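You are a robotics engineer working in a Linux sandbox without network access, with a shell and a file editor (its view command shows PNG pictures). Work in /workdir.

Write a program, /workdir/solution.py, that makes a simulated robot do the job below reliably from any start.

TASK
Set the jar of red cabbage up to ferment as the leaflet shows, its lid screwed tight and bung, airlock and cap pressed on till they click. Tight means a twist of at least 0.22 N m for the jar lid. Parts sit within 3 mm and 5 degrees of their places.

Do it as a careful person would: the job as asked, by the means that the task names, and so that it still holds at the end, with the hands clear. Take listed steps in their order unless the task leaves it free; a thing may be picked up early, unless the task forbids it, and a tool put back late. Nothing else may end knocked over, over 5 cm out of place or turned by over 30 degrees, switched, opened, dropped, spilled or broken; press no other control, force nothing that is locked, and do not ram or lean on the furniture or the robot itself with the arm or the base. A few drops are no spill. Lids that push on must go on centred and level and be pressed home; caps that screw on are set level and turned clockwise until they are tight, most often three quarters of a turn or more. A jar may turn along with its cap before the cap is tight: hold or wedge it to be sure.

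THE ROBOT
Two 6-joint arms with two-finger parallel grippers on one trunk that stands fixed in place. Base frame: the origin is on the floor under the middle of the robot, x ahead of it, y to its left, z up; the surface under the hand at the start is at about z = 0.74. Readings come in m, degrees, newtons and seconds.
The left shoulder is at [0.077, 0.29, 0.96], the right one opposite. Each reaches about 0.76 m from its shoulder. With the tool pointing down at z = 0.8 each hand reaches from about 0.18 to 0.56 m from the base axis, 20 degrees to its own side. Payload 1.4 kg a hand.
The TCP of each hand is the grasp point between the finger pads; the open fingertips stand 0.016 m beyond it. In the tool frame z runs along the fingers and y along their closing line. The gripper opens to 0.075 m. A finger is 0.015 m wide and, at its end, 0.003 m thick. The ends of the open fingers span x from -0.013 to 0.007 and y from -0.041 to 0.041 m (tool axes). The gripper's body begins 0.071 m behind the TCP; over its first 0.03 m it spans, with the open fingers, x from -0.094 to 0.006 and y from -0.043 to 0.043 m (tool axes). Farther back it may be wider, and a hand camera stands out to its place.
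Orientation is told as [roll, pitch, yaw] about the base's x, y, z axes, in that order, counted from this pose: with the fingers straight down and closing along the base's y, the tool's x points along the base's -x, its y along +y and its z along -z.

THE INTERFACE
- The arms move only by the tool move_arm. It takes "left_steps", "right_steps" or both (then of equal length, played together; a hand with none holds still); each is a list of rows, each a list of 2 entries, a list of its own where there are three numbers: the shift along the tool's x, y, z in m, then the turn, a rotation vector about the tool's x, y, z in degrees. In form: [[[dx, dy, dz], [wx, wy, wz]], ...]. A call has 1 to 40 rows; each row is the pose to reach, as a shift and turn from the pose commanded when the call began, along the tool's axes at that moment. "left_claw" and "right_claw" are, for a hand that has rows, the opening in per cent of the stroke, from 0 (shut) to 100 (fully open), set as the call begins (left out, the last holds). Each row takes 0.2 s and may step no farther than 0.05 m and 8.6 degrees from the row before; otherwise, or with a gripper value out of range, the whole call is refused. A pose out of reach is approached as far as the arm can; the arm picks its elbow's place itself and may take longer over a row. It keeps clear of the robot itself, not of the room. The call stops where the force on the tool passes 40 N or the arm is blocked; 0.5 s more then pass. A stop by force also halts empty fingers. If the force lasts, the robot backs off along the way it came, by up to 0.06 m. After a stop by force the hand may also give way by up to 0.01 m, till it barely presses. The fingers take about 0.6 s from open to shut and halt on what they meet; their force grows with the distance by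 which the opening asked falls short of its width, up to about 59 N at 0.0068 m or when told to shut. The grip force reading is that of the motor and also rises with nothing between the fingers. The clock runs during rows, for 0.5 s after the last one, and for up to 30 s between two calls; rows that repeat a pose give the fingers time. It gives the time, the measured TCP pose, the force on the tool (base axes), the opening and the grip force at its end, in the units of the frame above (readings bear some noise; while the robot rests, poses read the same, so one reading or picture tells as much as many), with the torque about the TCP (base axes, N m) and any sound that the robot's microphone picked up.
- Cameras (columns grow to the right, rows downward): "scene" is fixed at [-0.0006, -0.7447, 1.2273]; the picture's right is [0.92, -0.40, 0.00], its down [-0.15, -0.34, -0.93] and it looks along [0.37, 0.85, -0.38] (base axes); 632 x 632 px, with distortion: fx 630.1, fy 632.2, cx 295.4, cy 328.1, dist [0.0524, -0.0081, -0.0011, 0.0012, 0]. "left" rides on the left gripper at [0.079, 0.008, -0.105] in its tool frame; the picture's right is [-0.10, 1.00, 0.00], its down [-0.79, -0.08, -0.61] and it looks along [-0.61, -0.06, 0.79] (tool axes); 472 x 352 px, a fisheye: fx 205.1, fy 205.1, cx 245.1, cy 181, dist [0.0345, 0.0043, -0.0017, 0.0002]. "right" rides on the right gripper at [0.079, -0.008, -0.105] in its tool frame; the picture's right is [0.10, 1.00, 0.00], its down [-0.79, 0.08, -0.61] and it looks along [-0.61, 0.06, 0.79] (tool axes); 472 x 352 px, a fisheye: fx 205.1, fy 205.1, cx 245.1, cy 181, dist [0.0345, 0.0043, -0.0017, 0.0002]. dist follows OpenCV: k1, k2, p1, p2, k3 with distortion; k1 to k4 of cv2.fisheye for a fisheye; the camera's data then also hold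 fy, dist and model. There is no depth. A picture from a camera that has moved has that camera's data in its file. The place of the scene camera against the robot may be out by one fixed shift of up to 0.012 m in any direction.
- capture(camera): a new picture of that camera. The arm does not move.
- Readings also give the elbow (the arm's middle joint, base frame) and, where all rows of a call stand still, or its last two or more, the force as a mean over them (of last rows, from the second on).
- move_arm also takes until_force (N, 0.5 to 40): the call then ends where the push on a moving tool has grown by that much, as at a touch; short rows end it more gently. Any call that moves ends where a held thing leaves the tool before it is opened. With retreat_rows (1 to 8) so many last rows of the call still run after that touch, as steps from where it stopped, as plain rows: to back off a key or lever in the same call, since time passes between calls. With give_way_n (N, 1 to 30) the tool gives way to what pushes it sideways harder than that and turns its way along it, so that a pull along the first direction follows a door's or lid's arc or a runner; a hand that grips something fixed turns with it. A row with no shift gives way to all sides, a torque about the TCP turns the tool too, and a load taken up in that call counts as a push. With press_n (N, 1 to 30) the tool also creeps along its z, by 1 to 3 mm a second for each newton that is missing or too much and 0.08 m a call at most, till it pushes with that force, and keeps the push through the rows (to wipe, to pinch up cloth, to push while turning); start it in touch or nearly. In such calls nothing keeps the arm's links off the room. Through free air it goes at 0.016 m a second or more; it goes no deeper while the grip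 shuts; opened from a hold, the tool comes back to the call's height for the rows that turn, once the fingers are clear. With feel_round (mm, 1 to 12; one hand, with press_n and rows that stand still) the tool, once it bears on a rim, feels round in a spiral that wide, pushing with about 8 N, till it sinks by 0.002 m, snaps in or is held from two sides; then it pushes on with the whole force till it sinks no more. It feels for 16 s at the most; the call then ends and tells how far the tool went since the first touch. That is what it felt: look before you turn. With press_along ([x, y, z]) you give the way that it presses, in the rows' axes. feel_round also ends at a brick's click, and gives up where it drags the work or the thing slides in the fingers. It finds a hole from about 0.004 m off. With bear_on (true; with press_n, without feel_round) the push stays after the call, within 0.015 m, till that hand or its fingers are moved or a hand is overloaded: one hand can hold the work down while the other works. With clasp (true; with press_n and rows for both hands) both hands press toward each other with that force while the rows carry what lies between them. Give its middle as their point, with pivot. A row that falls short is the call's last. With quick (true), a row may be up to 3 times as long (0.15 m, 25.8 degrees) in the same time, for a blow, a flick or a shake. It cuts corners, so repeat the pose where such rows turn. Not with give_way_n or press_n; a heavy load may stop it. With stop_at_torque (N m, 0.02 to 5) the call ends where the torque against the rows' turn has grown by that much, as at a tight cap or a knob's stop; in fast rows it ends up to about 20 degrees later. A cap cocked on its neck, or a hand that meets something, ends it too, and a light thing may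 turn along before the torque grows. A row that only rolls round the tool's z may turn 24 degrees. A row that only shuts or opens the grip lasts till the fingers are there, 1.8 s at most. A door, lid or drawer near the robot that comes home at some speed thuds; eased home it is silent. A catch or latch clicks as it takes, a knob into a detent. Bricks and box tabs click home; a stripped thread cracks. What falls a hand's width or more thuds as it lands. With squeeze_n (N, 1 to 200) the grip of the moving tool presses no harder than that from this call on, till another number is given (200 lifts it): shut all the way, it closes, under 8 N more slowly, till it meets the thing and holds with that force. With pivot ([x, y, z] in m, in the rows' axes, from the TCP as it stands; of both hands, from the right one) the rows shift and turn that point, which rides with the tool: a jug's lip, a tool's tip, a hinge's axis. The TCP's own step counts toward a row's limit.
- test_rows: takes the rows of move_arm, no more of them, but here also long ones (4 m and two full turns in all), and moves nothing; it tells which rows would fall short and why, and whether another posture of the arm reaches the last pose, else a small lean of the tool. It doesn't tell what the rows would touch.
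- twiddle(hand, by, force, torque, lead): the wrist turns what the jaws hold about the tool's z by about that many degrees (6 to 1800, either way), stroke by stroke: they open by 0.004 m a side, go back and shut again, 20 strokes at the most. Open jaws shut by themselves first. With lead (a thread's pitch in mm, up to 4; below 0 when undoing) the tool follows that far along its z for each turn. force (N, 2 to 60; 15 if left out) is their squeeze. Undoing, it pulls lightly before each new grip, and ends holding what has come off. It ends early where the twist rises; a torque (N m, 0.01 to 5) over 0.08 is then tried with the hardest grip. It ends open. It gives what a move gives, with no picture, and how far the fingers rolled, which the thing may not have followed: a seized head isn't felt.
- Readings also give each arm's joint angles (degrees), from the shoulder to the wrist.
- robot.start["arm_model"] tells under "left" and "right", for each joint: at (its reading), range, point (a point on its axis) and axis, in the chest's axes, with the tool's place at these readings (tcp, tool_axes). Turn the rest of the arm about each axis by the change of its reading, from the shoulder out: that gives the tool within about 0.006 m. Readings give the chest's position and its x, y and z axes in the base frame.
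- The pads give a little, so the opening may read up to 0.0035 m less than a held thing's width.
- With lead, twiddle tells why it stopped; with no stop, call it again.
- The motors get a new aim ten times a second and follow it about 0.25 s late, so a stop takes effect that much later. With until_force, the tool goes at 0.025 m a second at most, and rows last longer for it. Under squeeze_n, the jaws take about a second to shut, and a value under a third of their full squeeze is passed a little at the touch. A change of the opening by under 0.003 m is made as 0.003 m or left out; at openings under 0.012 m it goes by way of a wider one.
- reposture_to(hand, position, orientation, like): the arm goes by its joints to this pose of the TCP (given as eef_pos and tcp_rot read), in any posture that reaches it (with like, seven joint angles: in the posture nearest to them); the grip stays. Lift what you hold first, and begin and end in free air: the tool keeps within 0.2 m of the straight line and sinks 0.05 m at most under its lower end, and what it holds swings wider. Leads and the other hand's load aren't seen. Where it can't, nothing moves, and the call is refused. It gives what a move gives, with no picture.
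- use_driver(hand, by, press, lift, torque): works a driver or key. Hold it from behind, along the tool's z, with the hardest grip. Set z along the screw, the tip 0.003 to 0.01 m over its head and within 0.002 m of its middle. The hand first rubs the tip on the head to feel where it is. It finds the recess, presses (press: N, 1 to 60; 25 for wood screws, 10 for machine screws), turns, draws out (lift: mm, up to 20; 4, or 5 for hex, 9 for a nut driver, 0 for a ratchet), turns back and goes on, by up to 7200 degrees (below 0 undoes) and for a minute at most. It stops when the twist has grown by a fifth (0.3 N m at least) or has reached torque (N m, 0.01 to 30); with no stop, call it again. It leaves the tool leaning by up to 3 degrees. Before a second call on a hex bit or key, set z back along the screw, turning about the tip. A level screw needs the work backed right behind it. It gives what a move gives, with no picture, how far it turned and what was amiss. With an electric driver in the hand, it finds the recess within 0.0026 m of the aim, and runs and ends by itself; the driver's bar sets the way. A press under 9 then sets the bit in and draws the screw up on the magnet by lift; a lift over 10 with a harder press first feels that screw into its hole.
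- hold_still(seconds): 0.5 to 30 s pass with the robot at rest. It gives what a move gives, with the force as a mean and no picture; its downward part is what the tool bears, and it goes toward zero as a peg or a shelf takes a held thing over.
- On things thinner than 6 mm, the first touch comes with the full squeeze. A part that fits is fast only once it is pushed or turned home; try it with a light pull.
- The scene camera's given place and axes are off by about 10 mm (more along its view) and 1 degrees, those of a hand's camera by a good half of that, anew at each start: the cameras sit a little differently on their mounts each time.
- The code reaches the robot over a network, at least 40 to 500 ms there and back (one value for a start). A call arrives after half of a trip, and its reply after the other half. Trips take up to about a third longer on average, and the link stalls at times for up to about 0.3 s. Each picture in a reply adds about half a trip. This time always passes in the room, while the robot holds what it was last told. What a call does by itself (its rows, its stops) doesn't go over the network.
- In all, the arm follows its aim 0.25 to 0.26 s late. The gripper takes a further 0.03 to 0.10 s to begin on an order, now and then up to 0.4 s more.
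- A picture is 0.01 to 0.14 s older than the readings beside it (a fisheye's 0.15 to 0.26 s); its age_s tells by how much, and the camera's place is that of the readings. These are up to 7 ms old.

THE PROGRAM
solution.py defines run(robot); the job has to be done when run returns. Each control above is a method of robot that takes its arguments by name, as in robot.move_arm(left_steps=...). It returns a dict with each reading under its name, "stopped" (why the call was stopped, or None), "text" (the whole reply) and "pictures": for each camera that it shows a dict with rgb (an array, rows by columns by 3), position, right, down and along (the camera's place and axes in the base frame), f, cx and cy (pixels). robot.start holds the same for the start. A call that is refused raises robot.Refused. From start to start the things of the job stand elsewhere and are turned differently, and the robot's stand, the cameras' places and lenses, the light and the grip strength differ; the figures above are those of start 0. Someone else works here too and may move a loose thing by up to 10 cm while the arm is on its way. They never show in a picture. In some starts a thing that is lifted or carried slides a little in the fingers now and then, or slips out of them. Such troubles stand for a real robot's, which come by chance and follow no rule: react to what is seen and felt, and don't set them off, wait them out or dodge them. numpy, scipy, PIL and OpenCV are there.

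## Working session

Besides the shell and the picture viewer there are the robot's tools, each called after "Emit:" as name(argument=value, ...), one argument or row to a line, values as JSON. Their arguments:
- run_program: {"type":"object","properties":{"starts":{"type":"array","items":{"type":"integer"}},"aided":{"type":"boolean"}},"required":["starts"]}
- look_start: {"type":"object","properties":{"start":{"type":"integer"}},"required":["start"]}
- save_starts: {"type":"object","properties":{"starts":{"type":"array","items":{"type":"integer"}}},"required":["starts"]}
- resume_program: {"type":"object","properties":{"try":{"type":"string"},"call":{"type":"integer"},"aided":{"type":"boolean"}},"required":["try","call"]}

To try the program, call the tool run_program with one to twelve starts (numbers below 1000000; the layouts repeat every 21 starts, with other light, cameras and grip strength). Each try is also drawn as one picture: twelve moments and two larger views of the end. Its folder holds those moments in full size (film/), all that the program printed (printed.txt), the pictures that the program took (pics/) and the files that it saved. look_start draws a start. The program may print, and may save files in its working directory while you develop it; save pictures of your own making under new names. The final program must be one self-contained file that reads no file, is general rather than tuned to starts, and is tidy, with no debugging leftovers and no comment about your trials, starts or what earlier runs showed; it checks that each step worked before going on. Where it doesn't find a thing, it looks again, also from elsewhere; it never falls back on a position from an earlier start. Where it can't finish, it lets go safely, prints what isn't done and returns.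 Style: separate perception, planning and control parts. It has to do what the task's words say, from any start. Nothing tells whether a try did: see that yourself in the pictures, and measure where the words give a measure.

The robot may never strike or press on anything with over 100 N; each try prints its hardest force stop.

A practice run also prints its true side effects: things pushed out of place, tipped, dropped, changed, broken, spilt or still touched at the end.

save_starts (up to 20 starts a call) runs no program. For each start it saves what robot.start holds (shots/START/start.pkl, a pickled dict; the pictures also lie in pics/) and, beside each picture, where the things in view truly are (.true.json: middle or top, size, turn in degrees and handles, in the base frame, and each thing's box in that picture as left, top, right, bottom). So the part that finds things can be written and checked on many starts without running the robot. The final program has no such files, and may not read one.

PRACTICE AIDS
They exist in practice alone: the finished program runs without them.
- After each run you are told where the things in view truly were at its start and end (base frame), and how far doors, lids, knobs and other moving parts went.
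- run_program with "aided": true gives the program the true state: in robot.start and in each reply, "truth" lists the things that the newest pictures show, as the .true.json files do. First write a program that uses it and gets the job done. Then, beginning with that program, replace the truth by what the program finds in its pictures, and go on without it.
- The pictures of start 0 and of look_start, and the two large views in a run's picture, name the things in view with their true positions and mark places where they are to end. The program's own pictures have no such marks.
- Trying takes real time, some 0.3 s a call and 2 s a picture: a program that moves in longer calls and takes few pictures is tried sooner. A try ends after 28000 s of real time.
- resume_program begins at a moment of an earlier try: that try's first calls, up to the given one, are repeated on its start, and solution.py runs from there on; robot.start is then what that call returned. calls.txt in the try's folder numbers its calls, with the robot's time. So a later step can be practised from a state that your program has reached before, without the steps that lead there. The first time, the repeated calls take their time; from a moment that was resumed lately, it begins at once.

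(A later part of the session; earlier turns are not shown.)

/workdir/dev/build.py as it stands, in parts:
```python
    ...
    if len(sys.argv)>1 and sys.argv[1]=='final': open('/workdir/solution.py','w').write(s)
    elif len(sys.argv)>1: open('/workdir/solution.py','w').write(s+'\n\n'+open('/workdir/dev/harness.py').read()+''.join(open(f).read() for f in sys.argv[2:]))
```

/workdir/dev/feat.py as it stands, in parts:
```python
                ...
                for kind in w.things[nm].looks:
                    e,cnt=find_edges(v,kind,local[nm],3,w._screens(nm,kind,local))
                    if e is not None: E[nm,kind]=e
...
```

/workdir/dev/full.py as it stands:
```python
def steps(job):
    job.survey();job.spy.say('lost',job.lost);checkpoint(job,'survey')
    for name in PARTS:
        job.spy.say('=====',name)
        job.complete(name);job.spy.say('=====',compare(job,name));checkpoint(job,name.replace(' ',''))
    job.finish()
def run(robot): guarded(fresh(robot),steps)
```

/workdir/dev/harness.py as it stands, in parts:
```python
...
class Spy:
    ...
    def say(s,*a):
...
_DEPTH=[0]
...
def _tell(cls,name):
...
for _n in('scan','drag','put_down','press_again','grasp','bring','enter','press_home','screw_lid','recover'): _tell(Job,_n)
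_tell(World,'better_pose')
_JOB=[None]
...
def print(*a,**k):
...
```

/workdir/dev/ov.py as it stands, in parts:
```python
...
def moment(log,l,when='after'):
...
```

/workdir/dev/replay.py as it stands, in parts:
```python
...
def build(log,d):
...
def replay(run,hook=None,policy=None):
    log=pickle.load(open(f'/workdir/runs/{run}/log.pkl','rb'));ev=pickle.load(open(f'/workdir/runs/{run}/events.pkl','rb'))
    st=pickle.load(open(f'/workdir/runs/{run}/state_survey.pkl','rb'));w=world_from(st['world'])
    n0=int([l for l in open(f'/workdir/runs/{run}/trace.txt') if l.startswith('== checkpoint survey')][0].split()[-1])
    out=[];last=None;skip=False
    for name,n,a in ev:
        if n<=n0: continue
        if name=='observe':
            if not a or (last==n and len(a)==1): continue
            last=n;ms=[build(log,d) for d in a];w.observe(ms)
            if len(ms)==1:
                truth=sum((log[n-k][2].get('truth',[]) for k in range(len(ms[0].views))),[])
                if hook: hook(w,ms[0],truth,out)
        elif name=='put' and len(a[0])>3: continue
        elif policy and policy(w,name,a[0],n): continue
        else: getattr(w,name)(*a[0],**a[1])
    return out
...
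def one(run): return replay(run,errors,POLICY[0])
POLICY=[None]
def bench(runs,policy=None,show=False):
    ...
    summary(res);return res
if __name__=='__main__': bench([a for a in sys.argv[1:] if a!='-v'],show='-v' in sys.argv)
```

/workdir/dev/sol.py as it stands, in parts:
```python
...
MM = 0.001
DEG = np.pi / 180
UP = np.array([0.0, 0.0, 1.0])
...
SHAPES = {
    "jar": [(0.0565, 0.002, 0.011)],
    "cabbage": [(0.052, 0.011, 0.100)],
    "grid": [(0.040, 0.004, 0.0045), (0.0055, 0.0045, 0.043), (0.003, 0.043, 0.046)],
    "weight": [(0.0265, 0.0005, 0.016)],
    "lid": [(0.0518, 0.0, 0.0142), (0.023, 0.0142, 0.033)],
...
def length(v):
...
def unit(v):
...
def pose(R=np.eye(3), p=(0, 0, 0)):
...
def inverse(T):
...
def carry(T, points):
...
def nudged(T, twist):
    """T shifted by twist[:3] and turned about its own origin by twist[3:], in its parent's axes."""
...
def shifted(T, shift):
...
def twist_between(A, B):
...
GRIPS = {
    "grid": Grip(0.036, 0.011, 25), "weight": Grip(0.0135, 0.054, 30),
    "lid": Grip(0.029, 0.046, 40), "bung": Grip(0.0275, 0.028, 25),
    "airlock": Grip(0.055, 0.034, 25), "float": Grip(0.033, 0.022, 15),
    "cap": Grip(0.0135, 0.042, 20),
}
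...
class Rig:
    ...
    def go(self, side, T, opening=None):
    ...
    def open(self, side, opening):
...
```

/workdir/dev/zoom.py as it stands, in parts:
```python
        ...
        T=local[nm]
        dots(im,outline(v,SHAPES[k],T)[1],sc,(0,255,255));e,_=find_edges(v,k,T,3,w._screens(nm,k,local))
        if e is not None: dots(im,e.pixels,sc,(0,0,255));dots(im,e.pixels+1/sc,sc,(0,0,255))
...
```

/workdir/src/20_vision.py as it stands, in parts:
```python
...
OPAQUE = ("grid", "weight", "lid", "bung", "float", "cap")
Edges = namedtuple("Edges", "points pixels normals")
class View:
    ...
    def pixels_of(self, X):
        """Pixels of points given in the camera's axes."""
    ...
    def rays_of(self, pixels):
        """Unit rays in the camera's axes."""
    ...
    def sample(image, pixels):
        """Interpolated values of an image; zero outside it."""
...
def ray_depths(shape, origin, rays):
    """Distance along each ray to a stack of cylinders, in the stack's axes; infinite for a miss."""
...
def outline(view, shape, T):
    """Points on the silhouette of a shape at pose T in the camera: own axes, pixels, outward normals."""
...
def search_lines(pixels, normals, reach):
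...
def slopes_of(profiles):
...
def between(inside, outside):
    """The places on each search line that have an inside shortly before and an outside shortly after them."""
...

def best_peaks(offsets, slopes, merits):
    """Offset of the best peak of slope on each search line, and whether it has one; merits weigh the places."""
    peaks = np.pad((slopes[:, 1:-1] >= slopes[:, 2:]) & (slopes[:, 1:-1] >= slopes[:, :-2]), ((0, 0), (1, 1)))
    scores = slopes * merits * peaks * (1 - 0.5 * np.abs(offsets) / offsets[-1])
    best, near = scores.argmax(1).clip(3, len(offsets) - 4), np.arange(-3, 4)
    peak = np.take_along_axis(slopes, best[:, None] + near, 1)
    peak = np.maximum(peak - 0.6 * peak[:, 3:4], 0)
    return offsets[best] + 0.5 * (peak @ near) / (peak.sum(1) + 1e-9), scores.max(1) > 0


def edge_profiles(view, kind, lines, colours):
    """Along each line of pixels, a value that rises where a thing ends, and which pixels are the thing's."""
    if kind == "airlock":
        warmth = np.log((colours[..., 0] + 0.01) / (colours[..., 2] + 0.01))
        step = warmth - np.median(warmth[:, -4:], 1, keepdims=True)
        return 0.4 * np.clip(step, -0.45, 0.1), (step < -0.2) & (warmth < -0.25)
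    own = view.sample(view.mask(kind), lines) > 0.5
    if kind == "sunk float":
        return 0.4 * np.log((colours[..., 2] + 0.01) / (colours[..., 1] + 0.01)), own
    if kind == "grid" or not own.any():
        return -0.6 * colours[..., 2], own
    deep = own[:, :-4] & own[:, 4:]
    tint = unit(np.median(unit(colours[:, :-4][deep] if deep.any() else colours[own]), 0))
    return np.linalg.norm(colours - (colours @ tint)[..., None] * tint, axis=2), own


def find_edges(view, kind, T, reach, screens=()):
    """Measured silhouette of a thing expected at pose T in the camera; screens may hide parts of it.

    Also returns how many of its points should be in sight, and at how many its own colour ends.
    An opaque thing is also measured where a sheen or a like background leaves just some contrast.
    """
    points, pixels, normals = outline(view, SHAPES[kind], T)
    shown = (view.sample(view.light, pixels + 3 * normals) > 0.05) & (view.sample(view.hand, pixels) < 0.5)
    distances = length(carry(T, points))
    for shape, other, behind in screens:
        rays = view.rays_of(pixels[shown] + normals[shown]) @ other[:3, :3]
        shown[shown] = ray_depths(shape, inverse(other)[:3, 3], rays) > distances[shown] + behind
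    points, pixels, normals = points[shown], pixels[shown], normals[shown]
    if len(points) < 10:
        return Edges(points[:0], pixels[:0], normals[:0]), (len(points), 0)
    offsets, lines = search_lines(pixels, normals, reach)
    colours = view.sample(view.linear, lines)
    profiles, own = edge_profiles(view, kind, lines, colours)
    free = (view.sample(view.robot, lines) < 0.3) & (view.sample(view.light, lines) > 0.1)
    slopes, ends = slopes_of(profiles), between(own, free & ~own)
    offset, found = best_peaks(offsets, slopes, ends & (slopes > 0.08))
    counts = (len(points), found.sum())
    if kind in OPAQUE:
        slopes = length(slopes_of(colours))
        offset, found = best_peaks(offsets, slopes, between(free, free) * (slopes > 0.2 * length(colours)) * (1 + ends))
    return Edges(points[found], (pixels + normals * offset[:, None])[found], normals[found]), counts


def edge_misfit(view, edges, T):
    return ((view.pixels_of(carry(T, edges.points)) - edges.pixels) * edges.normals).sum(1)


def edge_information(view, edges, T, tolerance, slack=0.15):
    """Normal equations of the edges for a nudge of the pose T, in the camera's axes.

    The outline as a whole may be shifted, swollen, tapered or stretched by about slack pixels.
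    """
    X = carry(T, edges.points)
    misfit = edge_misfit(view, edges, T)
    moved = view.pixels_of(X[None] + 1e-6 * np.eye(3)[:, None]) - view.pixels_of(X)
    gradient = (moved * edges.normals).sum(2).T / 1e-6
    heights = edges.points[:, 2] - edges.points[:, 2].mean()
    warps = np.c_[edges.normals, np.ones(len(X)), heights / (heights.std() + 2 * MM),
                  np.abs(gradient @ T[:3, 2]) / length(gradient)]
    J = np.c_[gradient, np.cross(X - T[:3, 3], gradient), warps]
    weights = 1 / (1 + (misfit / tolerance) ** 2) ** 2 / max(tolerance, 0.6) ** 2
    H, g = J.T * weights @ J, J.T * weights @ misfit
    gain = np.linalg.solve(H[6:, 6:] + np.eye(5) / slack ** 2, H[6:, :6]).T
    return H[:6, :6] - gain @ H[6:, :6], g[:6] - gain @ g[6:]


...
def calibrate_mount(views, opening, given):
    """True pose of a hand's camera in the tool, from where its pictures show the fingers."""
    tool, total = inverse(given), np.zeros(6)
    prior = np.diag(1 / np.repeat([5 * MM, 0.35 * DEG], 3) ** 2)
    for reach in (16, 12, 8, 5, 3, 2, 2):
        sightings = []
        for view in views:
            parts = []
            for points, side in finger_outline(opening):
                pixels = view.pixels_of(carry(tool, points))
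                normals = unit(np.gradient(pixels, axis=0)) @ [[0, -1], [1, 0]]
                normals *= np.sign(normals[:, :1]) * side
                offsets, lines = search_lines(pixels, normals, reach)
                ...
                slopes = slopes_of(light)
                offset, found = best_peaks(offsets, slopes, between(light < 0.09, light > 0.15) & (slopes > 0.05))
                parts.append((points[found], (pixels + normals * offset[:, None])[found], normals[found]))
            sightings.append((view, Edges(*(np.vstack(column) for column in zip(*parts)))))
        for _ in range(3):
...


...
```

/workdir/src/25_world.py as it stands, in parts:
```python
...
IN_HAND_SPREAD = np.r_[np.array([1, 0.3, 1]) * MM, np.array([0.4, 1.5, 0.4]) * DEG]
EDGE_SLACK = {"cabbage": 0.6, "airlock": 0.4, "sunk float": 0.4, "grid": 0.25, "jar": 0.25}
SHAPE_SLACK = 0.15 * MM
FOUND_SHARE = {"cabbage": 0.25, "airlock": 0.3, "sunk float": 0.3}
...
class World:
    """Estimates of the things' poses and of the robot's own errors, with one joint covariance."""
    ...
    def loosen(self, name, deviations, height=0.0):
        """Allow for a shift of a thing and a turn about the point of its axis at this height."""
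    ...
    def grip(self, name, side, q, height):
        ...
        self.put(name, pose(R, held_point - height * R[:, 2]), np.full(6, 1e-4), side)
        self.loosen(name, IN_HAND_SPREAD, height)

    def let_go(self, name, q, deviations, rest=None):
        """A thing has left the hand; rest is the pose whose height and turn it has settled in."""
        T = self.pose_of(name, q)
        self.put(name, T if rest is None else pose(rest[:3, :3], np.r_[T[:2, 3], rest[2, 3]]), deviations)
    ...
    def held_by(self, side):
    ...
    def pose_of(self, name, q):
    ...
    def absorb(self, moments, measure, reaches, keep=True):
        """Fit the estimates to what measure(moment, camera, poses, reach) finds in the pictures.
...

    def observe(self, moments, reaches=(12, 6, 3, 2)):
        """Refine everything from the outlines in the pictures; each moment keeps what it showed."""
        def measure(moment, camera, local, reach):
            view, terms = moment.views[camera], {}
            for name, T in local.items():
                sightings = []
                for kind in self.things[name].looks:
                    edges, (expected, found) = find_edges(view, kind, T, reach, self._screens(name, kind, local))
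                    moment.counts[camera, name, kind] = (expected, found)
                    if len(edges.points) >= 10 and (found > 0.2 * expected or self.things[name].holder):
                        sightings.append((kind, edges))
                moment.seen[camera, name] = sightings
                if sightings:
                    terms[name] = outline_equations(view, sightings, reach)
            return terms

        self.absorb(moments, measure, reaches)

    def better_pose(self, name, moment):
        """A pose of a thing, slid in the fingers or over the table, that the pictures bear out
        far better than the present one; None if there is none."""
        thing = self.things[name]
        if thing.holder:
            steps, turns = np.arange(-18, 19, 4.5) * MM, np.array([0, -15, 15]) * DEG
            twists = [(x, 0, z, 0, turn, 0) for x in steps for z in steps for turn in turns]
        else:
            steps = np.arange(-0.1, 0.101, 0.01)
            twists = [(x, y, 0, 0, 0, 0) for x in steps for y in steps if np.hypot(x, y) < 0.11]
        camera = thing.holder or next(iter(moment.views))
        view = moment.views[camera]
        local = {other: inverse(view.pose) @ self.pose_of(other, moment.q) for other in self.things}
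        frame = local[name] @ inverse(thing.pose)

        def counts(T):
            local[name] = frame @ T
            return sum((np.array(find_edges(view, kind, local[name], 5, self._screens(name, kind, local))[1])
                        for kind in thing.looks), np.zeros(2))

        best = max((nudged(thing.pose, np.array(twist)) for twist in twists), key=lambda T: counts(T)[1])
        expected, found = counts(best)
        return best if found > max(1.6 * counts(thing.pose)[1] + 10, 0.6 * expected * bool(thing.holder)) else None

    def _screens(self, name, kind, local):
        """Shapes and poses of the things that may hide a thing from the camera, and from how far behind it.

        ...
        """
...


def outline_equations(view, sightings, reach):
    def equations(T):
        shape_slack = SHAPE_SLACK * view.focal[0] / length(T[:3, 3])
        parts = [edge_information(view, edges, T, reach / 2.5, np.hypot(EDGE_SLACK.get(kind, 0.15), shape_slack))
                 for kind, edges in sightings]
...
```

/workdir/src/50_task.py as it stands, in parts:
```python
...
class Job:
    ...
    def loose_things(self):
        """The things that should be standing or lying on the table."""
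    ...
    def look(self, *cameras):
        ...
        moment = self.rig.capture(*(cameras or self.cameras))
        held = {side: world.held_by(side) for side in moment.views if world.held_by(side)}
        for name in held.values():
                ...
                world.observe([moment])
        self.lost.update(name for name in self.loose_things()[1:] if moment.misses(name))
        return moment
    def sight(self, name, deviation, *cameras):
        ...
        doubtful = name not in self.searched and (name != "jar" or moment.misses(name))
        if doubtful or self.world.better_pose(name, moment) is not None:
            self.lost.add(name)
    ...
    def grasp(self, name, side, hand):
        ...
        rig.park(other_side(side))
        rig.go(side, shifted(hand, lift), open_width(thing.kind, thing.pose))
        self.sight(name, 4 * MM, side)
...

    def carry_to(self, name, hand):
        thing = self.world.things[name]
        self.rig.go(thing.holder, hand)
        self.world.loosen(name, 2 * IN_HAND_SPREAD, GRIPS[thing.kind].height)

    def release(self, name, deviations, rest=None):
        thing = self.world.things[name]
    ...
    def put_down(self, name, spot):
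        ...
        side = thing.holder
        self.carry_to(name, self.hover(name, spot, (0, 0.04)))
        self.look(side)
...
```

```bash
cd /workdir && python3 - <<'E'
p='src/20_vision.py';s=open(p).read()
a=s.index('def best_peaks');b=s.index('def edge_profiles')
s=s[:a]+'''def peaks_of(slopes):
    return np.pad((slopes[:, 1:-1] >= slopes[:, 2:]) & (slopes[:, 1:-1] >= slopes[:, :-2]), ((0, 0), (1, 1)))


def best_edges(points, pixels, normals, offsets, slopes, merits):
    """The best peak of slope on each search line that has one; merits weigh the places."""
    scores = slopes * merits * peaks_of(slopes) * (1 - 0.5 * np.abs(offsets) / offsets[-1])
    best, near = scores.argmax(1).clip(3, len(offsets) - 4), np.arange(-3, 4)
    peak = np.take_along_axis(slopes, best[:, None] + near, 1)
    peak = np.maximum(peak - 0.6 * peak[:, 3:4], 0)
    offset, found = offsets[best] + 0.5 * (peak @ near) / (peak.sum(1) + 1e-9), scores.max(1) > 0
    return Edges(points[found], (pixels + normals * offset[:, None])[found], normals[found])


'''+s[b:]
a=s.index('def find_edges');b=s.index('def edge_misfit')
s=s[:a]+'''class EdgeSearch:
    """Search lines across the silhouette of a thing expected at pose T in the camera; screens may hide some.

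    counts tells how many lines are in sight, and on how many the thing's own colour ends.
    An opaque thing is also measured where a sheen or a like background leaves just some contrast.
    """

    def __init__(self, view, kind, T, reach, screens=()):
        points, pixels, normals = outline(view, SHAPES[kind], T)
        shown = (view.sample(view.light, pixels + 3 * normals) > 0.05) & (view.sample(view.hand, pixels) < 0.5)
        distances = length(carry(T, points))
        for shape, other, behind in screens:
            rays = view.rays_of(pixels[shown] + normals[shown]) @ other[:3, :3]
            shown[shown] = ray_depths(shape, inverse(other)[:3, 3], rays) > distances[shown] + behind
        self.expected = Edges(points[shown], pixels[shown], normals[shown])
        self.offsets, lines = search_lines(pixels[shown], normals[shown], reach)
        colours = view.sample(view.linear, lines)
        profiles, own = edge_profiles(view, kind, lines, colours)
        free = (view.sample(view.robot, lines) < 0.3) & (view.sample(view.light, lines) > 0.1)
        self.slopes, ends = slopes_of(profiles), between(own, free & ~own)
        self.merits = ends & (self.slopes > 0.08)
        self.strengths = 1.0 * self.merits
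        self.counts = (shown.sum(), (self.merits & peaks_of(self.slopes)).any(1).sum())
        if kind in OPAQUE:
            self.slopes = length(slopes_of(colours))
            contrasts = between(free, free) * self.slopes / (length(colours) + 0.02)
            self.merits = (contrasts > 0.2) * (1 + ends)
            self.strengths = np.minimum(contrasts / 0.6, 1) * (0.8 + 0.2 * ends)

    def edges(self):
        return best_edges(*self.expected, self.offsets, self.slopes, self.merits)

    def support(self, moves):
        """The share of the outline that lies on an edge for each row of moves along the search lines."""
        peaks = self.strengths * peaks_of(self.slopes)
        nearness = np.exp(-(self.offsets - self.offsets[:, None]) ** 2 / 2)
        marks = (peaks[:, None] * nearness).max(2)
        columns = np.round(2 * (moves - self.offsets[0])).astype(int).clip(0, len(self.offsets) - 1)
        return marks[np.arange(len(marks)), columns].sum(1) / max(len(marks), 1)


def edge_slopes(view, edges, T):
    """How far each edge moves along its normal for a nudge of the pose T, in the camera's axes."""
    X = carry(T, edges.points)
    moved = view.pixels_of(X[None] + 1e-6 * np.eye(3)[:, None]) - view.pixels_of(X)
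    gradient = (moved * edges.normals).sum(2).T / 1e-6
    return np.c_[gradient, np.cross(X - T[:3, 3], gradient)]


'''+s[b:]
a=s.index('    X = carry(T, edges.points)\n    misfit = edge_misfit');b=s.index('    weights = 1 / (1 + (misfit')
s=s[:a]+'''    misfit, slopes = edge_misfit(view, edges, T), edge_slopes(view, edges, T)
    heights = edges.points[:, 2] - edges.points[:, 2].mean()
    J = np.c_[slopes, edges.normals, np.ones(len(misfit)), heights / (heights.std() + 2 * MM),
              np.abs(slopes[:, :3] @ T[:3, 2]) / length(slopes[:, :3])]
'''+s[b:]
s=s.replace('''                offset, found = best_peaks(offsets, slopes, between(light < 0.09, light > 0.15) & (slopes > 0.05))
                parts.append((points[found], (pixels + normals * offset[:, None])[found], normals[found]))
''','''                merits = between(light < 0.09, light > 0.15) & (slopes > 0.05)
                parts.append(best_edges(points, pixels, normals, offsets, slopes, merits))
''')
open(p,'w').write(s)
p='src/25_world.py';s=open(p).read()
a=s.index('    def observe');b=s.index('    def _screens')
s=s[:a]+'''    def observe(self, moments, reaches=(12, 6, 3, 2)):
        """Refine everything from the outlines in the pictures; each moment keeps what it showed."""
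        def measure(moment, camera, local, reach):
            view, terms = moment.views[camera], {}
            for name, T in local.items():
                thing, sightings = self.things[name], []
                own_reach = min(reach, 3) if thing.holder == camera else reach
                for kind in thing.looks:
                    search = EdgeSearch(view, kind, T, own_reach, self._screens(name, kind, local))
                    expected, found = moment.counts[camera, name, kind] = search.counts
                    edges = search.edges()
                    if len(edges.points) >= 10 and (found > 0.2 * expected or thing.holder):
                        sightings.append((kind, edges))
                moment.seen[camera, name] = sightings
                if sightings:
                    terms[name] = outline_equations(view, sightings, own_reach)
            return terms

        self.absorb(moments, measure, reaches)

    def follow_slide(self, name, view, height):
        """Find how a held thing has slid and turned about the point of its axis at this height, if at all."""
        thing = self.things[name]
        back, before = inverse(self.mounts[thing.holder]), carry(thing.pose, UP * height)
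        x, z, pitch = (values.ravel() for values in np.meshgrid(SLIDES, SLIDES, SLIDE_TURNS))
        costs = 0.04 * np.sqrt((x / (3 * MM)) ** 2 + (z / (3 * MM)) ** 2 + (pitch / (4 * DEG)) ** 2)
        turned = 0.0
        for _ in range(3):
            turns = np.outer(pitch, [0, 1, 0])
            twists = np.c_[np.c_[x, 0 * x, z] + np.cross(height * thing.pose[:3, 2], turns), turns]
            search = EdgeSearch(view, thing.kind, back @ thing.pose, 18)
            slopes = edge_slopes(view, search.expected, back @ thing.pose) @ np.kron(np.eye(2), back[:3, :3])
            best = np.argmax(search.support(twists @ slopes.T) - costs)
            if costs[best] < 1e-6:
                break
            thing.pose, turned = nudged(thing.pose, twists[best]), turned + pitch[best]
        slid = length(carry(thing.pose, UP * height) - before) + 0.02 * abs(turned)
        self.loosen(name, IN_HAND_SPREAD * (0.3 + min(slid / (1.5 * MM), 3)), height)

    def has_moved(self, name, moment):
        """Whether a picture bears out some other place of a thing on the table far better than the present one."""
        view = next(iter(moment.views.values()))
        local = {other: inverse(view.pose) @ self.pose_of(other, moment.q) for other in self.things}

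        def support(x, y):
            local[name] = inverse(view.pose) @ shifted(self.things[name].pose, (x, y, 0))
            return sum(EdgeSearch(view, kind, local[name], 5, self._screens(name, kind, local)).counts[1]
                       for kind in self.things[name].looks)

        steps = np.arange(-0.1, 0.101, 0.01)
        return max(support(x, y) for x in steps for y in steps) > 1.6 * support(0, 0) + 10

'''+s[b:]
s=s.replace('''EDGE_SLACK =''','''SLIDES, SLIDE_TURNS = np.arange(-10, 11) * MM, np.arange(-14, 15, 2) * DEG
EDGE_SLACK =''')
open(p,'w').write(s)
p='src/50_task.py';s=open(p).read()
a=s.index('        held = {side: world.held_by');b=s.index('        self.lost.update(name for name in self.loose_things()[1:]')
s=s[:a]+'''        for side, view in moment.views.items():
            if name := world.held_by(side):
                world.follow_slide(name, view, GRIPS[world.things[name].kind].height)
        world.observe([moment])
'''+s[b:]
s=s.replace("self.world.better_pose(name, moment) is not None","self.world.has_moved(name, moment)")
s=s.replace('''    def carry_to(self, name, hand):
        thing = self.world.things[name]
        self.rig.go(thing.holder, hand)
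        self.world.loosen(name, 2 * IN_HAND_SPREAD, GRIPS[thing.kind].height)

''','')
s=s.replace("self.carry_to(name, ","rig.go(side, ")
open(p,'w').write(s)
p='dev/harness.py';s=open(p).read()
s=s.replace("_tell(World,'better_pose')","""_tell(World,'has_moved')
_fs=World.follow_slide
def _spy_fs(self,name,view,height):
    a=self.things[name].pose;_DEPTH[0]+=1
    try: _fs(self,name,view,height)
    finally: _DEPTH[0]-=1
    b=self.things[name].pose
    if a is not b and _JOB[0] is not None: _JOB[0].spy.say('   slid',(carry(b,UP*height)-carry(a,UP*height))*1000,twist_between(a,b)[4]/DEG)
World.follow_slide=_spy_fs""")
open(p,'w').write(s)
p='dev/replay.py';s=open(p).read()
s=s.replace("last=n;ms=[build(log,d) for d in a];w.observe(ms)","""last=n;ms=[build(log,d) for d in a]
            for c,v in ms[0].views.items():
                nm=w.held_by(c)
                if nm and len(ms)==1:
                    h=GRIPS[w.things[nm].kind].height;T0=w.things[nm].pose;w.follow_slide(nm,v,h);T1=w.things[nm].pose
                    if T1 is not T0 and SLID[0]: print('   slid',run,n,nm,(carry(T1,UP*h)-carry(T0,UP*h))*1000,round(twist_between(T0,T1)[4]/DEG))
            w.observe(ms)""")
s=s.replace("        elif policy and","        elif name=='loosen' and w.things[a[0][0]].holder and run<'022': continue\n        elif policy and").replace("POLICY=[None]","POLICY=[None];SLID=['-s' in sys.argv]").replace("if a!='-v'","if a[0]!='-'")
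open(p,'w').write(s)
E
sed -i 's/e,_=find_edges(v,k,T,3,w._screens(nm,k,local))/e=EdgeSearch(v,k,T,3,w._screens(nm,k,local)).edges()/' dev/zoom.py
sed -i 's/e,cnt=find_edges(v,kind,local\[nm\],3,w._screens(nm,kind,local))/S_=EdgeSearch(v,kind,local[nm],3,w._screens(nm,kind,local));cnt=S_.counts;e=S_.edges() if cnt[1]>max(10,0.2*cnt[0]) else None/' dev/shape.py dev/feat.py
python3 dev/build.py dev dev/full.py; time python3 dev/replay.py 021_start1 021_start5 -v -s
```

```text
   slid 021_start1 42 grid [2.01 0.   0.02] -2
   slid 021_start1 61 weight 1 [-0.99  0.    0.01] -2
   slid 021_start1 63 weight 1 [0.01 0.   1.01] 2
   slid 021_start1 79 weight 1 [ 0.  0. -1.] 0
   slid 021_start1 96 weight 2 [-1.  0.  1.] 0
   slid 021_start1 98 weight 2 [ 1.  0. -1.] 0
   slid 021_start1 109 weight 2 [-1.  0.  1.] 0
   slid 021_start1 129 lid [ 1.  0. -2.] 0
   slid 021_start1 263 bung [-1.99  0.    2.02] -2
   slid 021_start1 274 bung [ 3.01  0.   -3.98] 2
   slid 021_start1 301 airlock [-0.03  0.    0.02] 2
   slid 021_start1 312 airlock [0.89 0.   1.08] 4
   slid 021_start1 315 airlock [0.97 0.   0.02] 2
   slid 021_start1 321 airlock [0.89 0.   0.08] 4
   slid 021_start1 324 airlock [-0.03  0.    2.02] 2
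   slid 021_start1 356 float [-0.94  0.    1.05] 4
   slid 021_start1 390 cap [ 3.  0. -5.] 0
   slid 021_start1 392 cap [-1.  0.  2.] 0
   slid 021_start5 31 grid [1. 0. 0.] 0
   slid 021_start5 33 grid [ 2.01  0.   -0.98] -2
   slid 021_start5 46 grid [ 1.01  0.   -0.98] -2
   slid 021_start5 57 grid [ 1.01  0.   -0.98] -2
   slid 021_start5 60 grid [1.01 0.   0.02] -2
   slid 021_start5 64 grid [ 1.01  0.   -0.98] -2
   slid 021_start5 67 grid [ 1.  0. -2.] 0
   slid 021_start5 82 weight 1 [ 0.    0.   -0.99] 2
   slid 021_start5 111 weight 2 [ 0.    0.   -0.99] 2
021_start1 37 grid [0.4 0.2 0.4 1.7 1. ]
021_start1 42 grid [-0.2  0.5  0.2  0.2  1. ]
021_start1 45 grid [0.  0.1 0.  0.5 1. ]
021_start1 67 weight 1 [0.8 0.4 0.7 1.  2. ]
021_start1 70 weight 1 [ 0.4 -0.5  1.6  1.   2. ]
021_start1 76 weight 1 [ 0.2 -0.3  1.3  0.9  1. ]
021_start1 79 weight 1 [-0.7 -0.   1.1  0.3  1. ]
021_start1 102 weight 2 [ 0.6 -0.6  0.5  0.6  1. ]
021_start1 109 weight 2 [ 0.5 -0.5  0.3  0.4  0. ]
021_start1 112 weight 2 [ 0.5 -0.5 -0.1  0.3  0. ]
021_start1 135 lid [ 0.6 -0.3  0.8  0.2  0. ]
021_start1 139 lid [ 1.3 -0.2  1.3  0.4  0. ]
021_start1 142 lid [0.8 0.2 1.  0.1 0. ]
021_start1 269 bung [ 7.7 -0.3 -3.1  0.9  2. ]
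021_start1 274 bung [0.4 0.7 0.6 0.7 1. ]
021_start1 277 bung [0.1 0.3 0.8 0.4 0. ]
021_start1 307 airlock [-0.4  1.5  2.8  1.4  1. ]
021_start1 312 airlock [0.3 0.7 1.7 2.7 2. ]
021_start1 315 airlock [0.4 0.4 1.2 0.9 0. ]
021_start1 321 airlock [-0.3  0.7  1.9  1.1  0. ]
021_start1 324 airlock [-0.   0.9  0.5  0.7  1. ]
021_start1 362 float [ 0.9 -0.9  0.7  3.6  0. ]
021_start1 368 float [0.7 0.1 0.8 2.8 1. ]
021_start1 371 float [ 1.2 -0.2  1.1  2.6  1. ]
021_start1 396 cap [0.7 0.9 0.8 0.6 1. ]
021_start1 399 cap [ 0.6 -0.1  1.2  0.4  1. ]
021_start1 402 cap [1.2 1.1 0.8 0.6 1. ]
021_start5 50 grid [ 0.7  1.1 -0.7  3.3  3. ]
021_start5 57 grid [ 1.1  0.7 -0.6  0.4  1. ]
021_start5 60 grid [ 1.5  0.9 -1.6  0.9  2. ]
021_start5 64 grid [ 0.9  1.6 -1.   2.3  2. ]
021_start5 67 grid [ 0.8  0.6 -1.3  1.1  1. ]
021_start5 88 weight 1 [1.3 0.9 0.3 1.8 3. ]
021_start5 92 weight 1 [1.4 0.9 0.1 1.2 2. ]
021_start5 95 weight 1 [ 1.9 -0.1  1.2  2.   2. ]
021_start5 117 weight 2 [0.1 0.2 0.4 5.3 6. ]
021_start5 122 weight 2 [ 0.2 -0.3 -0.2  6.2  7. ]
021_start5 126 weight 2 [ 0.7 -0.3 -0.   6.7  7. ]
021_start5 130 weight 2 [0.7 0.2 0.6 6.6 7. ]
021_start5 133 weight 2 [ 0.7 -0.8 -0.5  6.5  7. ]
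grid     n 2 fwd +0.57±0.52 side +0.65±0.40 z -0.52±0.75 tilt 0.6 max 0.6 | rms 1.08 max 1.51
weight   n 4 fwd +0.68±0.58 side -0.13±0.44 z +0.51±0.50 tilt 0.5 max 0.7 | rms 1.00 max 1.66
lid      n 1 fwd +0.92±0.00 side -0.12±0.00 z +1.04±0.00 tilt 0.2 max 0.2 | rms 0.93 max 0.93
bung     n 1 fwd +2.74±0.00 side +0.23±0.00 z -0.56±0.00 tilt 0.6 max 0.6 | rms 2.75 max 2.75
airlock  n 1 fwd +0.04±0.00 side +0.65±0.00 z +1.22±0.00 tilt 0.8 max 0.8 | rms 0.66 max 0.66
float    n 1 fwd +0.96±0.00 side -0.33±0.00 z +0.86±0.00 tilt 2.3 max 2.3 | rms 1.01 max 1.01
cap      n 1 fwd +0.82±0.00 side +0.63±0.00 z +0.90±0.00 tilt 0.5 max 0.5 | rms 1.03 max 1.03
all rms 1.254
real	0m18.261s
user	0m27.347s
sys	0m0.490s
```

```bash
cd /workdir && sed -n '349,388p;540,570p' runs/021_start1/trace.txt | grep -v capture | cut -c1-230; python3 dev/rz.py 021_start1 "bung" 4 90,90 263:l 265:l 269:l 269:r 274:r
```

```text
===== bung
-- grasp bung left
#255 t430 move r n24 d[ 255.6  270.7 -343.6]  -> p[ 227.4 -496.  1058.8] F[ 0.3 -0.7  0.6] M[-0.01, 0.0, -0.02] w74.7 g0  
#256 t434 move l n17 d[308.4 -35.8   0.9] {'left_claw': 58.67} -> p[271.6 -41.6 809.6] F[-0.  -0.1  0.5] M[0.0, -0.01, 0.0] w44.2 g0  
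   seen l.cab:25/97 l.jar:45/63 l.lid:15/31 l.bung:102/103 l.float:15/16 l.cap:32/32 l.airlock:22/44
#258 t436 move l n4 d[ 7.5 -1.9 21.8]  -> p[267.8 -44.8 786.6] F[ 0.5 -0.   0.7] M[-0.03, 0.0, 0.0] w44.2 g0  
   seen l.cab:29/87 l.jar:43/56 l.bung:116/117 l.cap:2/31 l.airlock:20/28
#260 t437 move l n4 d[ 3.5  0.2 12.4]  -> p[267.6 -46.8 773.5] F[-0.1  1.   0.1] M[-0.01, 0.05, 0.01] w44.2 g0  
#261 t440 move l n3 d[0. 0. 0.] {'squeeze_n': 25, 'left_claw': 0.0} -> p[267.5 -47.1 773.1] F[-0.1  0.2  0.3] M[0.03, 0.0, 0.02] w22.6 g21  
#262 t442 move l n6 d[-14.2  -2.9 -33.5]  -> p[267.  -45.5 808. ] F[ 0.1  0.3 -1. ] M[0.0, 0.0, -0.01] w22.6 g21  
   seen l.cab:21/93 l.jar:41/61 l.lid:0/21 l.bung:86/90 l.float:46/49 l.cap:49/49
   held bung true[-247. -126.   50.] tilt0 est[-245.5 -129.6   49.8] tilt0.2 err[ 1.5 -3.6 -0.2] inhand [-0.5 -0.   7.4] sd [0.7 0.2 0.9]
-- bring bung
#264 t445 move l n13 d[ -55.2  225.5 -207.3]  -> p[ 447.4  110.9 1006.2] F[ 0.2  0.1 -0.6] M[0.01, 0.01, 0.0] w22.6 g21  
   seen l.cab:11/104 l.jar:39/85 l.lid:140/145 l.bung:75/87 l.float:36/36 l.cap:45/45 l.airlock:72/76
   held bung true[-70.  31. 250.] tilt0 est[-63.9  28.3 248.9] tilt2.5 err[ 6.1 -2.7 -1.1] inhand [-1.7 -0.2  9. ] sd [1.1 0.3 1.4]
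#266 t448 move l n8 d[-48.9   0.8  63.5]  -> p[514.2  80.4 968.4] F[-2.3  0.8 -1.4] M[-0.01, -0.02, -0.02] w22.6 g21  
#267 t453 move r n23 d[235.1 460.9  -3.2] {'right_claw': 100.0} -> p[ 430.   -24.2 1002.8] F[0.6 0.5 0.3] M[0.0, 0.0, 0.0] w74.7 g0  
   seen l.cab:6/103 l.jar:29/86 l.lid:147/150 l.bung:82/94 l.float:41/41 l.airlock:72/82 r.cab:9/74 r.lid:115/192 r.bung:40/92
   held bung true[ -4.   0. 213.] tilt2 est[ -3.   -0.7 213.7] tilt2.9 err[ 1.  -0.7  0.7] inhand [ 1.5 -0.3  4.1] sd [0.5 0.3 0.6]
-- enter bung
#270 t456 move l n4 d[ 5.4  2.4 22.2]  -> p[515.4  81.  944.8] F[ 2.6 -1.2  0.6] M[0.01, 0.0, 0.04] w26.2 g28  
#271 t457 move l n3 d[-0.5  0.5 -0. ]  -> p[516.1  82.9 946.3] F[-1.1  0.6 -0.6] M[0.02, -0.03, -0.02] w26.2 g29  
#272 t458 move l n3 d[-0.2 -0.5  0.7]  -> p[516.8  81.7 946.2] F[-1.   0.3  0.1] M[-0.04, -0.06, 0.03] w26.2 g29  
   seen l.cab:7/110 l.jar:29/80 l.lid:145/148 l.bung:76/101 l.float:41/41 l.airlock:77/86 r.cab:8/71 r.lid:117/191 r.bung:38/68
   held bung true[ -1.   0. 191.] tilt1 est[ -0.1   0.3 191.8] tilt0.1 err[0.9 0.3 0.8] inhand [ 1.9 -0.1  3.8] sd [0.4 0.2 0.5]
#275 t460 move l n6 d[3.  0.7 8.4]  -> p[517.8  81.5 936.8] F[-0.6  0.2 -0.2] M[-0.01, 0.0, 0.04] w26.4 g29  
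   seen l.cab:7/113 l.jar:38/83 l.lid:139/150 l.bung:53/68 l.float:45/45 l.airlock:78/87 r.cab:7/71 r.lid:119/181 r.bung:19/45
   held bung true[  0.   0. 181.] tilt0 est[  0.2   0.1 182.1] tilt0.8 err[0.2 0.1 1.1] inhand [ 1.8 -0.2  3.6] sd [0.5 0.2 0.5]
-- press_home bung
-- grasp cap left
#379 t605 move r n31 d[ 333.2 -259.1 -488.3]  -> p[ 225.2 -496.5 1063.2] F[ 0.  -0.5  0.3] M[0.0, 0.0, 0.02] w28.2 g0  
#380 t611 move l n23 d[ 119.5 -332.2  362.7] {'left_claw': 77.33} -> p[ 283.  -228.3  799.1] F[-1.   1.9  0.4] M[-0.02, -0.02, 0.02] w57.9 g0  
   seen l.cap:136/136
#382 t612 move l n5 d[10.8 -0.4 21.8]  -> p[ 282.5 -231.2  774.4] F[-0.5  2.1  0.4] M[-0.01, 0.01, -0.01] w57.9 g0  
   seen l.cap:97/153
#384 t614 move l n4 d[ 6.1 -0.9 10.4]  -> p[ 282.4 -232.3  762.3] F[-0.4  1.1  0.2] M[-0.01, 0.02, -0.05] w57.9 g0  
#385 t616 move l n3 d[-0.1 -0.8  0.1]  -> p[ 282.4 -233.1  762.3] F[0.1 0.3 0.7] M[0.0, 0.02, -0.01] w57.9 g0  
#386 t617 move l n3 d[ 0.2 -0.6 -0.2]  -> p[ 282.4 -232.8  762. ] F[ 0.7 -0.1  3. ] M[0.01, 0.06, -0.01] w57.9 g0  
#387 t618 move l n3 d[-0.  -0.7 -0.2]  -> p[ 281.5 -232.9  762.2] F[ 1.3 -0.7  1.9] M[0.02, 0.06, 0.0] w57.9 g0  
#388 t620 move l n3 d[0. 0. 0.] {'squeeze_n': 20, 'left_claw': 0.0} -> p[ 280.  -233.7  762.4] F[0.2 0.2 0.9] M[-0.02, 0.03, -0.03] w40.3 g17  
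#389 t622 move l n6 d[-20.8  -3.8 -30.6]  -> p[ 278.9 -232.9  797.3] F[ 0.3 -0.2 -0.7] M[0.0, 0.0, 0.05] w40.3 g17  
   seen l.cap:82/141
   held cap true[-236. -312.   42.] tilt0 est[-237.5 -318.    45.6] tilt1.1 err[-1.5 -6.   3.6] inhand [1.6 0.  7.4] sd [0.6 0.2 0.8]
-- bring cap
#391 t627 move l n18 d[  46.5  271.5 -378.8]  -> p[ 455.2  110.7 1063.8] F[ 0.4  0.2 -0.3] M[-0.01, 0.0, 0.0] w40.3 g17  
   seen l.cab:13/72 l.jar:0/47 l.lid:136/141 l.bung:16/20 l.cap:77/136 l.airlock:58/96
   held cap true[-64.  31. 315.] tilt1 est[-60.   30.  315.2] tilt0.7 err[ 4.  -1.   0.2] inhand [ 2.2 -0.1  6.3] sd [0.7 0.2 1.1]
#393 t629 move l n6 d[-34.3  -0.2  72.2]  -> p[ 516.7   79.1 1026.8] F[-2.   0.9 -1. ] M[0.01, 0.0, -0.02] w40.3 g17  
#394 t634 move r n22 d[199.8 439.5 -89.8] {'right_claw': 100.0} -> p[ 421.8  -49.2 1095.3] F[-0.9  0.1 -0.8] M[0.0, 0.01, -0.02] w75.0 g0  
   seen l.cab:4/26 l.lid:118/120 l.bung:20/24 l.cap:77/131 l.airlock:71/122 r.cab:3/82 r.jar:8/47 r.lid:111/126 r.cap:29/52 r.airlock:37/79
   held cap true[ -2.  -1. 278.] tilt1 est[ -0.1  -0.5 278.5] tilt0.6 err[1.9 0.5 0.5] inhand [ 3.4 -0.   4.2] sd [0.5 0.2 0.6]
-- enter cap
#397 t636 move l n4 d[10.7  0.9 17.5]  -> p[ 517.6   79.6 1003.2] F[ 2.8 -1.5  0.7] M[-0.02, 0.0, 0.0] w40.3 g18  
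263 ['left'] tilt 3.1 0 [('bung', np.int64(90), np.int64(85))] [-2.55 -0.12 10.59]
265 ['left'] tilt 3.3 0 [('bung', np.int64(88), np.int64(77))] [-2.83 -0.12 10.91]
269 ['left', 'right'] tilt 0.9 2 [('bung', np.int64(87), np.int64(85)), ('bung', np.int64(100), np.int64(17))] [-2.33 -0.13 10.08]
274 ['left', 'right'] tilt 0.7 1 [('bung', np.int64(101), np.int64(76)), ('bung', np.int64(69), np.int64(40))] [1.98 0.04 4.04]
```

View /workdir/pics/m.png

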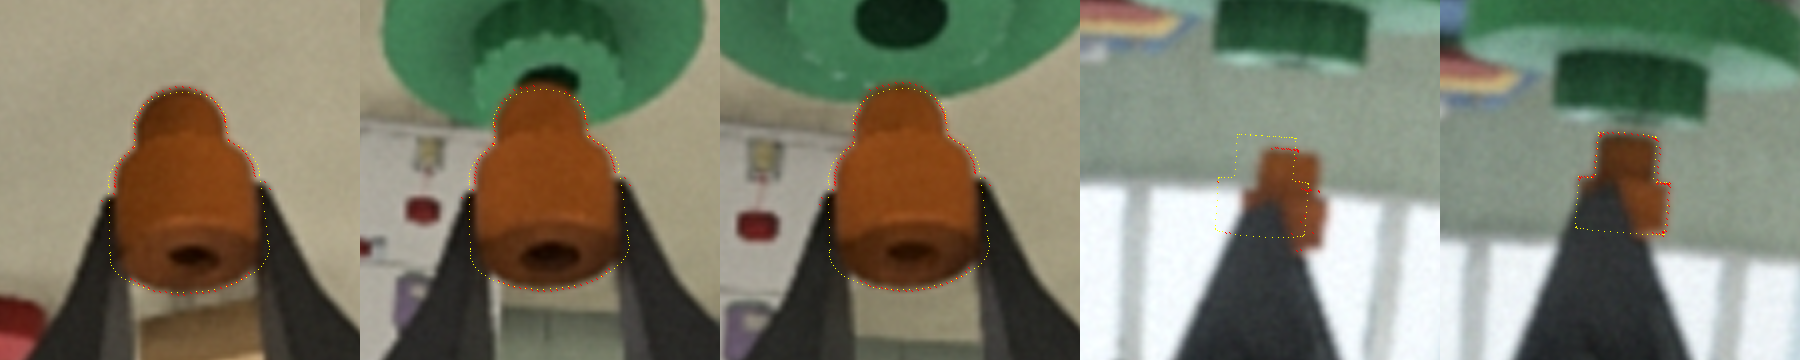

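```bash
cd /workdir && python3 - <<'E'
p='src/20_vision.py';s=open(p).read()
s=s.replace('''    def __init__(self, view, kind, T, reach, screens=()):''','''    def __init__(self, view, kind, T, reach, screens=(), by_contrast=False):''')
s=s.replace("        if kind in OPAQUE:\n","        if by_contrast and kind in OPAQUE:\n")
s=s.replace("    An opaque thing is also measured where","    By contrast, an opaque thing is also measured where").replace("leaves just some contrast.","hides its colour.")
s=s.replace('''def edge_information(view, edges, T, tolerance, slack=0.15):''','''def edge_information(view, edges, T, tolerance, slack=0.15, give=0.0):''')
s=s.replace('''    The outline as a whole may be shifted, swollen, tapered or stretched by about slack pixels.
''','''    The outline as a whole may be shifted by about slack pixels, and swollen, tapered or stretched by give more.
''')
s=s.replace("np.eye(5) / slack ** 2","np.diag((slack + give * np.array([0, 0, 1, 0.5, 0.5])) ** -2.0)")
open(p,'w').write(s)
p='src/25_world.py';s=open(p).read()
s=s.replace('''                own_reach = min(reach, 3) if thing.holder == camera else reach
''','''                own_reach, give = (min(reach, 3), HELD_GIVE) if thing.holder == camera else (reach, 0.0)
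''')
s=s.replace("own_reach, self._screens(name, kind, local))","own_reach, self._screens(name, kind, local), own_reach <= 3)")
s=s.replace("outline_equations(view, sightings, own_reach)","outline_equations(view, sightings, own_reach, give)")
s=s.replace("def outline_equations(view, sightings, reach):","def outline_equations(view, sightings, reach, give):")
s=s.replace("np.hypot(EDGE_SLACK.get(kind, 0.15), shape_slack))","np.hypot(EDGE_SLACK.get(kind, 0.15), shape_slack), give)")
s=s.replace("SHAPE_SLACK = 0.15 * MM","SHAPE_SLACK, HELD_GIVE = 0.15 * MM, 1.0")
a=s.index('    def follow_slide');b=s.index('    def has_moved')
s=s[:a]+'''    def follow_slide(self, name, view, height):
        """Find how a held thing has slid and turned about the point of its axis at this height, if at all.

        A slide along the camera's line of sight hardly shows, so that is only allowed for.
        """
        thing = self.things[name]
        back, sight = inverse(self.mounts[thing.holder]), self.sight_line(thing.holder)
        aside, depth, turn = (values.ravel() for values in np.meshgrid(SLIDES, SLIDES[::3], SLIDE_TURNS))
        extents = np.hypot(aside, 0.04 * turn)
        shifts, turns = np.outer(aside, np.cross(sight, [0, 1, 0])), np.outer(turn, [0, 1, 0])
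        slid = 0.0
        for _ in range(3):
            twists = np.c_[shifts + np.cross(height * thing.pose[:3, 2], turns), turns]
            search = EdgeSearch(view, thing.kind, back @ thing.pose, 18, by_contrast=True)
            slopes = edge_slopes(view, search.expected, back @ thing.pose) @ np.kron(np.eye(2), back[:3, :3])
            support = search.support(twists @ slopes.T + np.outer(depth, slopes[:, :3] @ sight))
            best = np.argmax(support - 0.1 * (extents > 0.1 * MM) - 0.012 * np.hypot(extents, depth) / MM)
            if extents[best] < 0.1 * MM:
                break
            thing.pose, slid = nudged(thing.pose, twists[best]), slid + extents[best]
        self.loosen(name, IN_HAND_SPREAD * (0.3 + min(slid / MM, 3)), height)

    def sight_line(self, side):
        """The direction, in the tool, in which a hand's camera sees what the fingers hold."""
        return unit(self.mounts[side][:3, 3] * [-1, 0, -1])

'''+s[b:]
s=s.replace("np.arange(-10, 11) * MM, np.arange(-14, 15, 2) * DEG","np.arange(-9, 10) * MM, np.arange(-14, 15, 2) * DEG")
s=s.replace('''        self.loosen(name, IN_HAND_SPREAD, height)

    def let_go''','''        self.loosen(name, IN_HAND_SPREAD, height)
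        slot = self.slots[name][:3]
        self.covariance[np.ix_(slot, slot)] += np.outer(*[DEPTH_SPREAD * self.sight_line(side)] * 2)

    def let_go''')
s=s.replace("SLIDES, SLIDE_TURNS =","DEPTH_SPREAD = 2.5 * MM\nSLIDES, SLIDE_TURNS =")
open(p,'w').write(s)
E
python3 dev/build.py dev dev/full.py; time python3 dev/replay.py 021_start1 021_start5 021_start3 -v -s | awk '/slid|rms/ || /bung|weight|float|airlock/'
```

```text
   slid 021_start1 70 weight 1 [0.01 0.   0.01] 2
   slid 021_start1 390 cap [-0.77  0.   -0.64] 0
   slid 021_start5 31 grid [0.82 0.   0.58] 0
   slid 021_start5 33 grid [0.83 0.   0.59] -2
   slid 021_start5 46 grid [0.01 0.   0.02] -2
   slid 021_start5 60 grid [0.83 0.   0.59] -2
   slid 021_start5 64 grid [0.87 0.   0.65] -4
   slid 021_start5 67 grid [0.83 0.   0.59] -2
021_start1 67 weight 1 [0.6 0.3 0.9 0.5 2. ]
021_start1 70 weight 1 [-0.1 -0.4  1.6  0.6  2. ]
021_start1 76 weight 1 [-0.1 -0.3  1.3  0.7  1. ]
021_start1 79 weight 1 [-0.6 -0.1  0.9  0.5  1. ]
021_start1 102 weight 2 [ 0.6 -0.7  0.6  0.8  1. ]
021_start1 109 weight 2 [ 0.  -0.5  0.7  0.4  0. ]
021_start1 112 weight 2 [ 0.1 -0.6  0.3  0.3  0. ]
021_start1 269 bung [ 0.9 -0.2  0.6  1.7  2. ]
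021_start1 274 bung [0.5 0.6 0.6 1.1 1. ]
021_start1 277 bung [0.2 0.2 0.9 0.8 0. ]
021_start1 307 airlock [-0.3  1.8  2.7  1.9  1. ]
021_start1 312 airlock [0.6 1.1 1.7 1.9 2. ]
021_start1 315 airlock [0.7 0.6 1.3 0.7 0. ]
021_start1 321 airlock [-0.3  0.9  2.   0.8  0. ]
021_start1 324 airlock [0.2 1.1 0.6 1.  1. ]
021_start1 362 float [ 0.8 -0.9  0.6  0.9  0. ]
021_start1 368 float [0.6 0.1 0.7 0.6 1. ]
021_start1 371 float [ 1.2 -0.3  1.   0.6  1. ]
021_start5 88 weight 1 [1.2 0.9 0.4 2.  3. ]
021_start5 92 weight 1 [1.2 0.9 0.2 1.3 2. ]
021_start5 95 weight 1 [ 1.9 -0.1  1.3  2.   2. ]
021_start5 117 weight 2 [0.6 0.1 0.5 5.9 6. ]
021_start5 122 weight 2 [ 0.7 -0.3 -0.1  6.7  7. ]
021_start5 126 weight 2 [ 1.2 -0.4 -0.   7.1  7. ]
021_start5 130 weight 2 [1.1 0.2 0.6 6.9 7. ]
021_start5 133 weight 2 [ 0.9 -0.9 -0.5  6.9  7. ]
grid     n 3 fwd +1.10±0.68 side +0.55±0.26 z -0.16±0.60 tilt 0.7 max 1.1 | rms 1.43 max 2.10
weight   n 4 fwd +0.61±0.67 side -0.16±0.45 z +0.61±0.45 tilt 0.4 max 0.7 | rms 1.02 max 1.55
lid      n 1 fwd +0.97±0.00 side -0.14±0.00 z +0.97±0.00 tilt 0.4 max 0.4 | rms 0.98 max 0.98
bung     n 1 fwd +0.54±0.00 side +0.19±0.00 z +0.68±0.00 tilt 0.4 max 0.4 | rms 0.57 max 0.57
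airlock  n 1 fwd +0.17±0.00 side +0.90±0.00 z +1.30±0.00 tilt 0.5 max 0.5 | rms 0.92 max 0.92
float    n 1 fwd +0.85±0.00 side -0.35±0.00 z +0.75±0.00 tilt 0.6 max 0.6 | rms 0.92 max 0.92
cap      n 1 fwd +0.97±0.00 side +0.67±0.00 z +0.89±0.00 tilt 0.2 max 0.2 | rms 1.18 max 1.18
all rms 1.107
real	0m17.791s
user	0m29.592s
sys	0m0.225s
```

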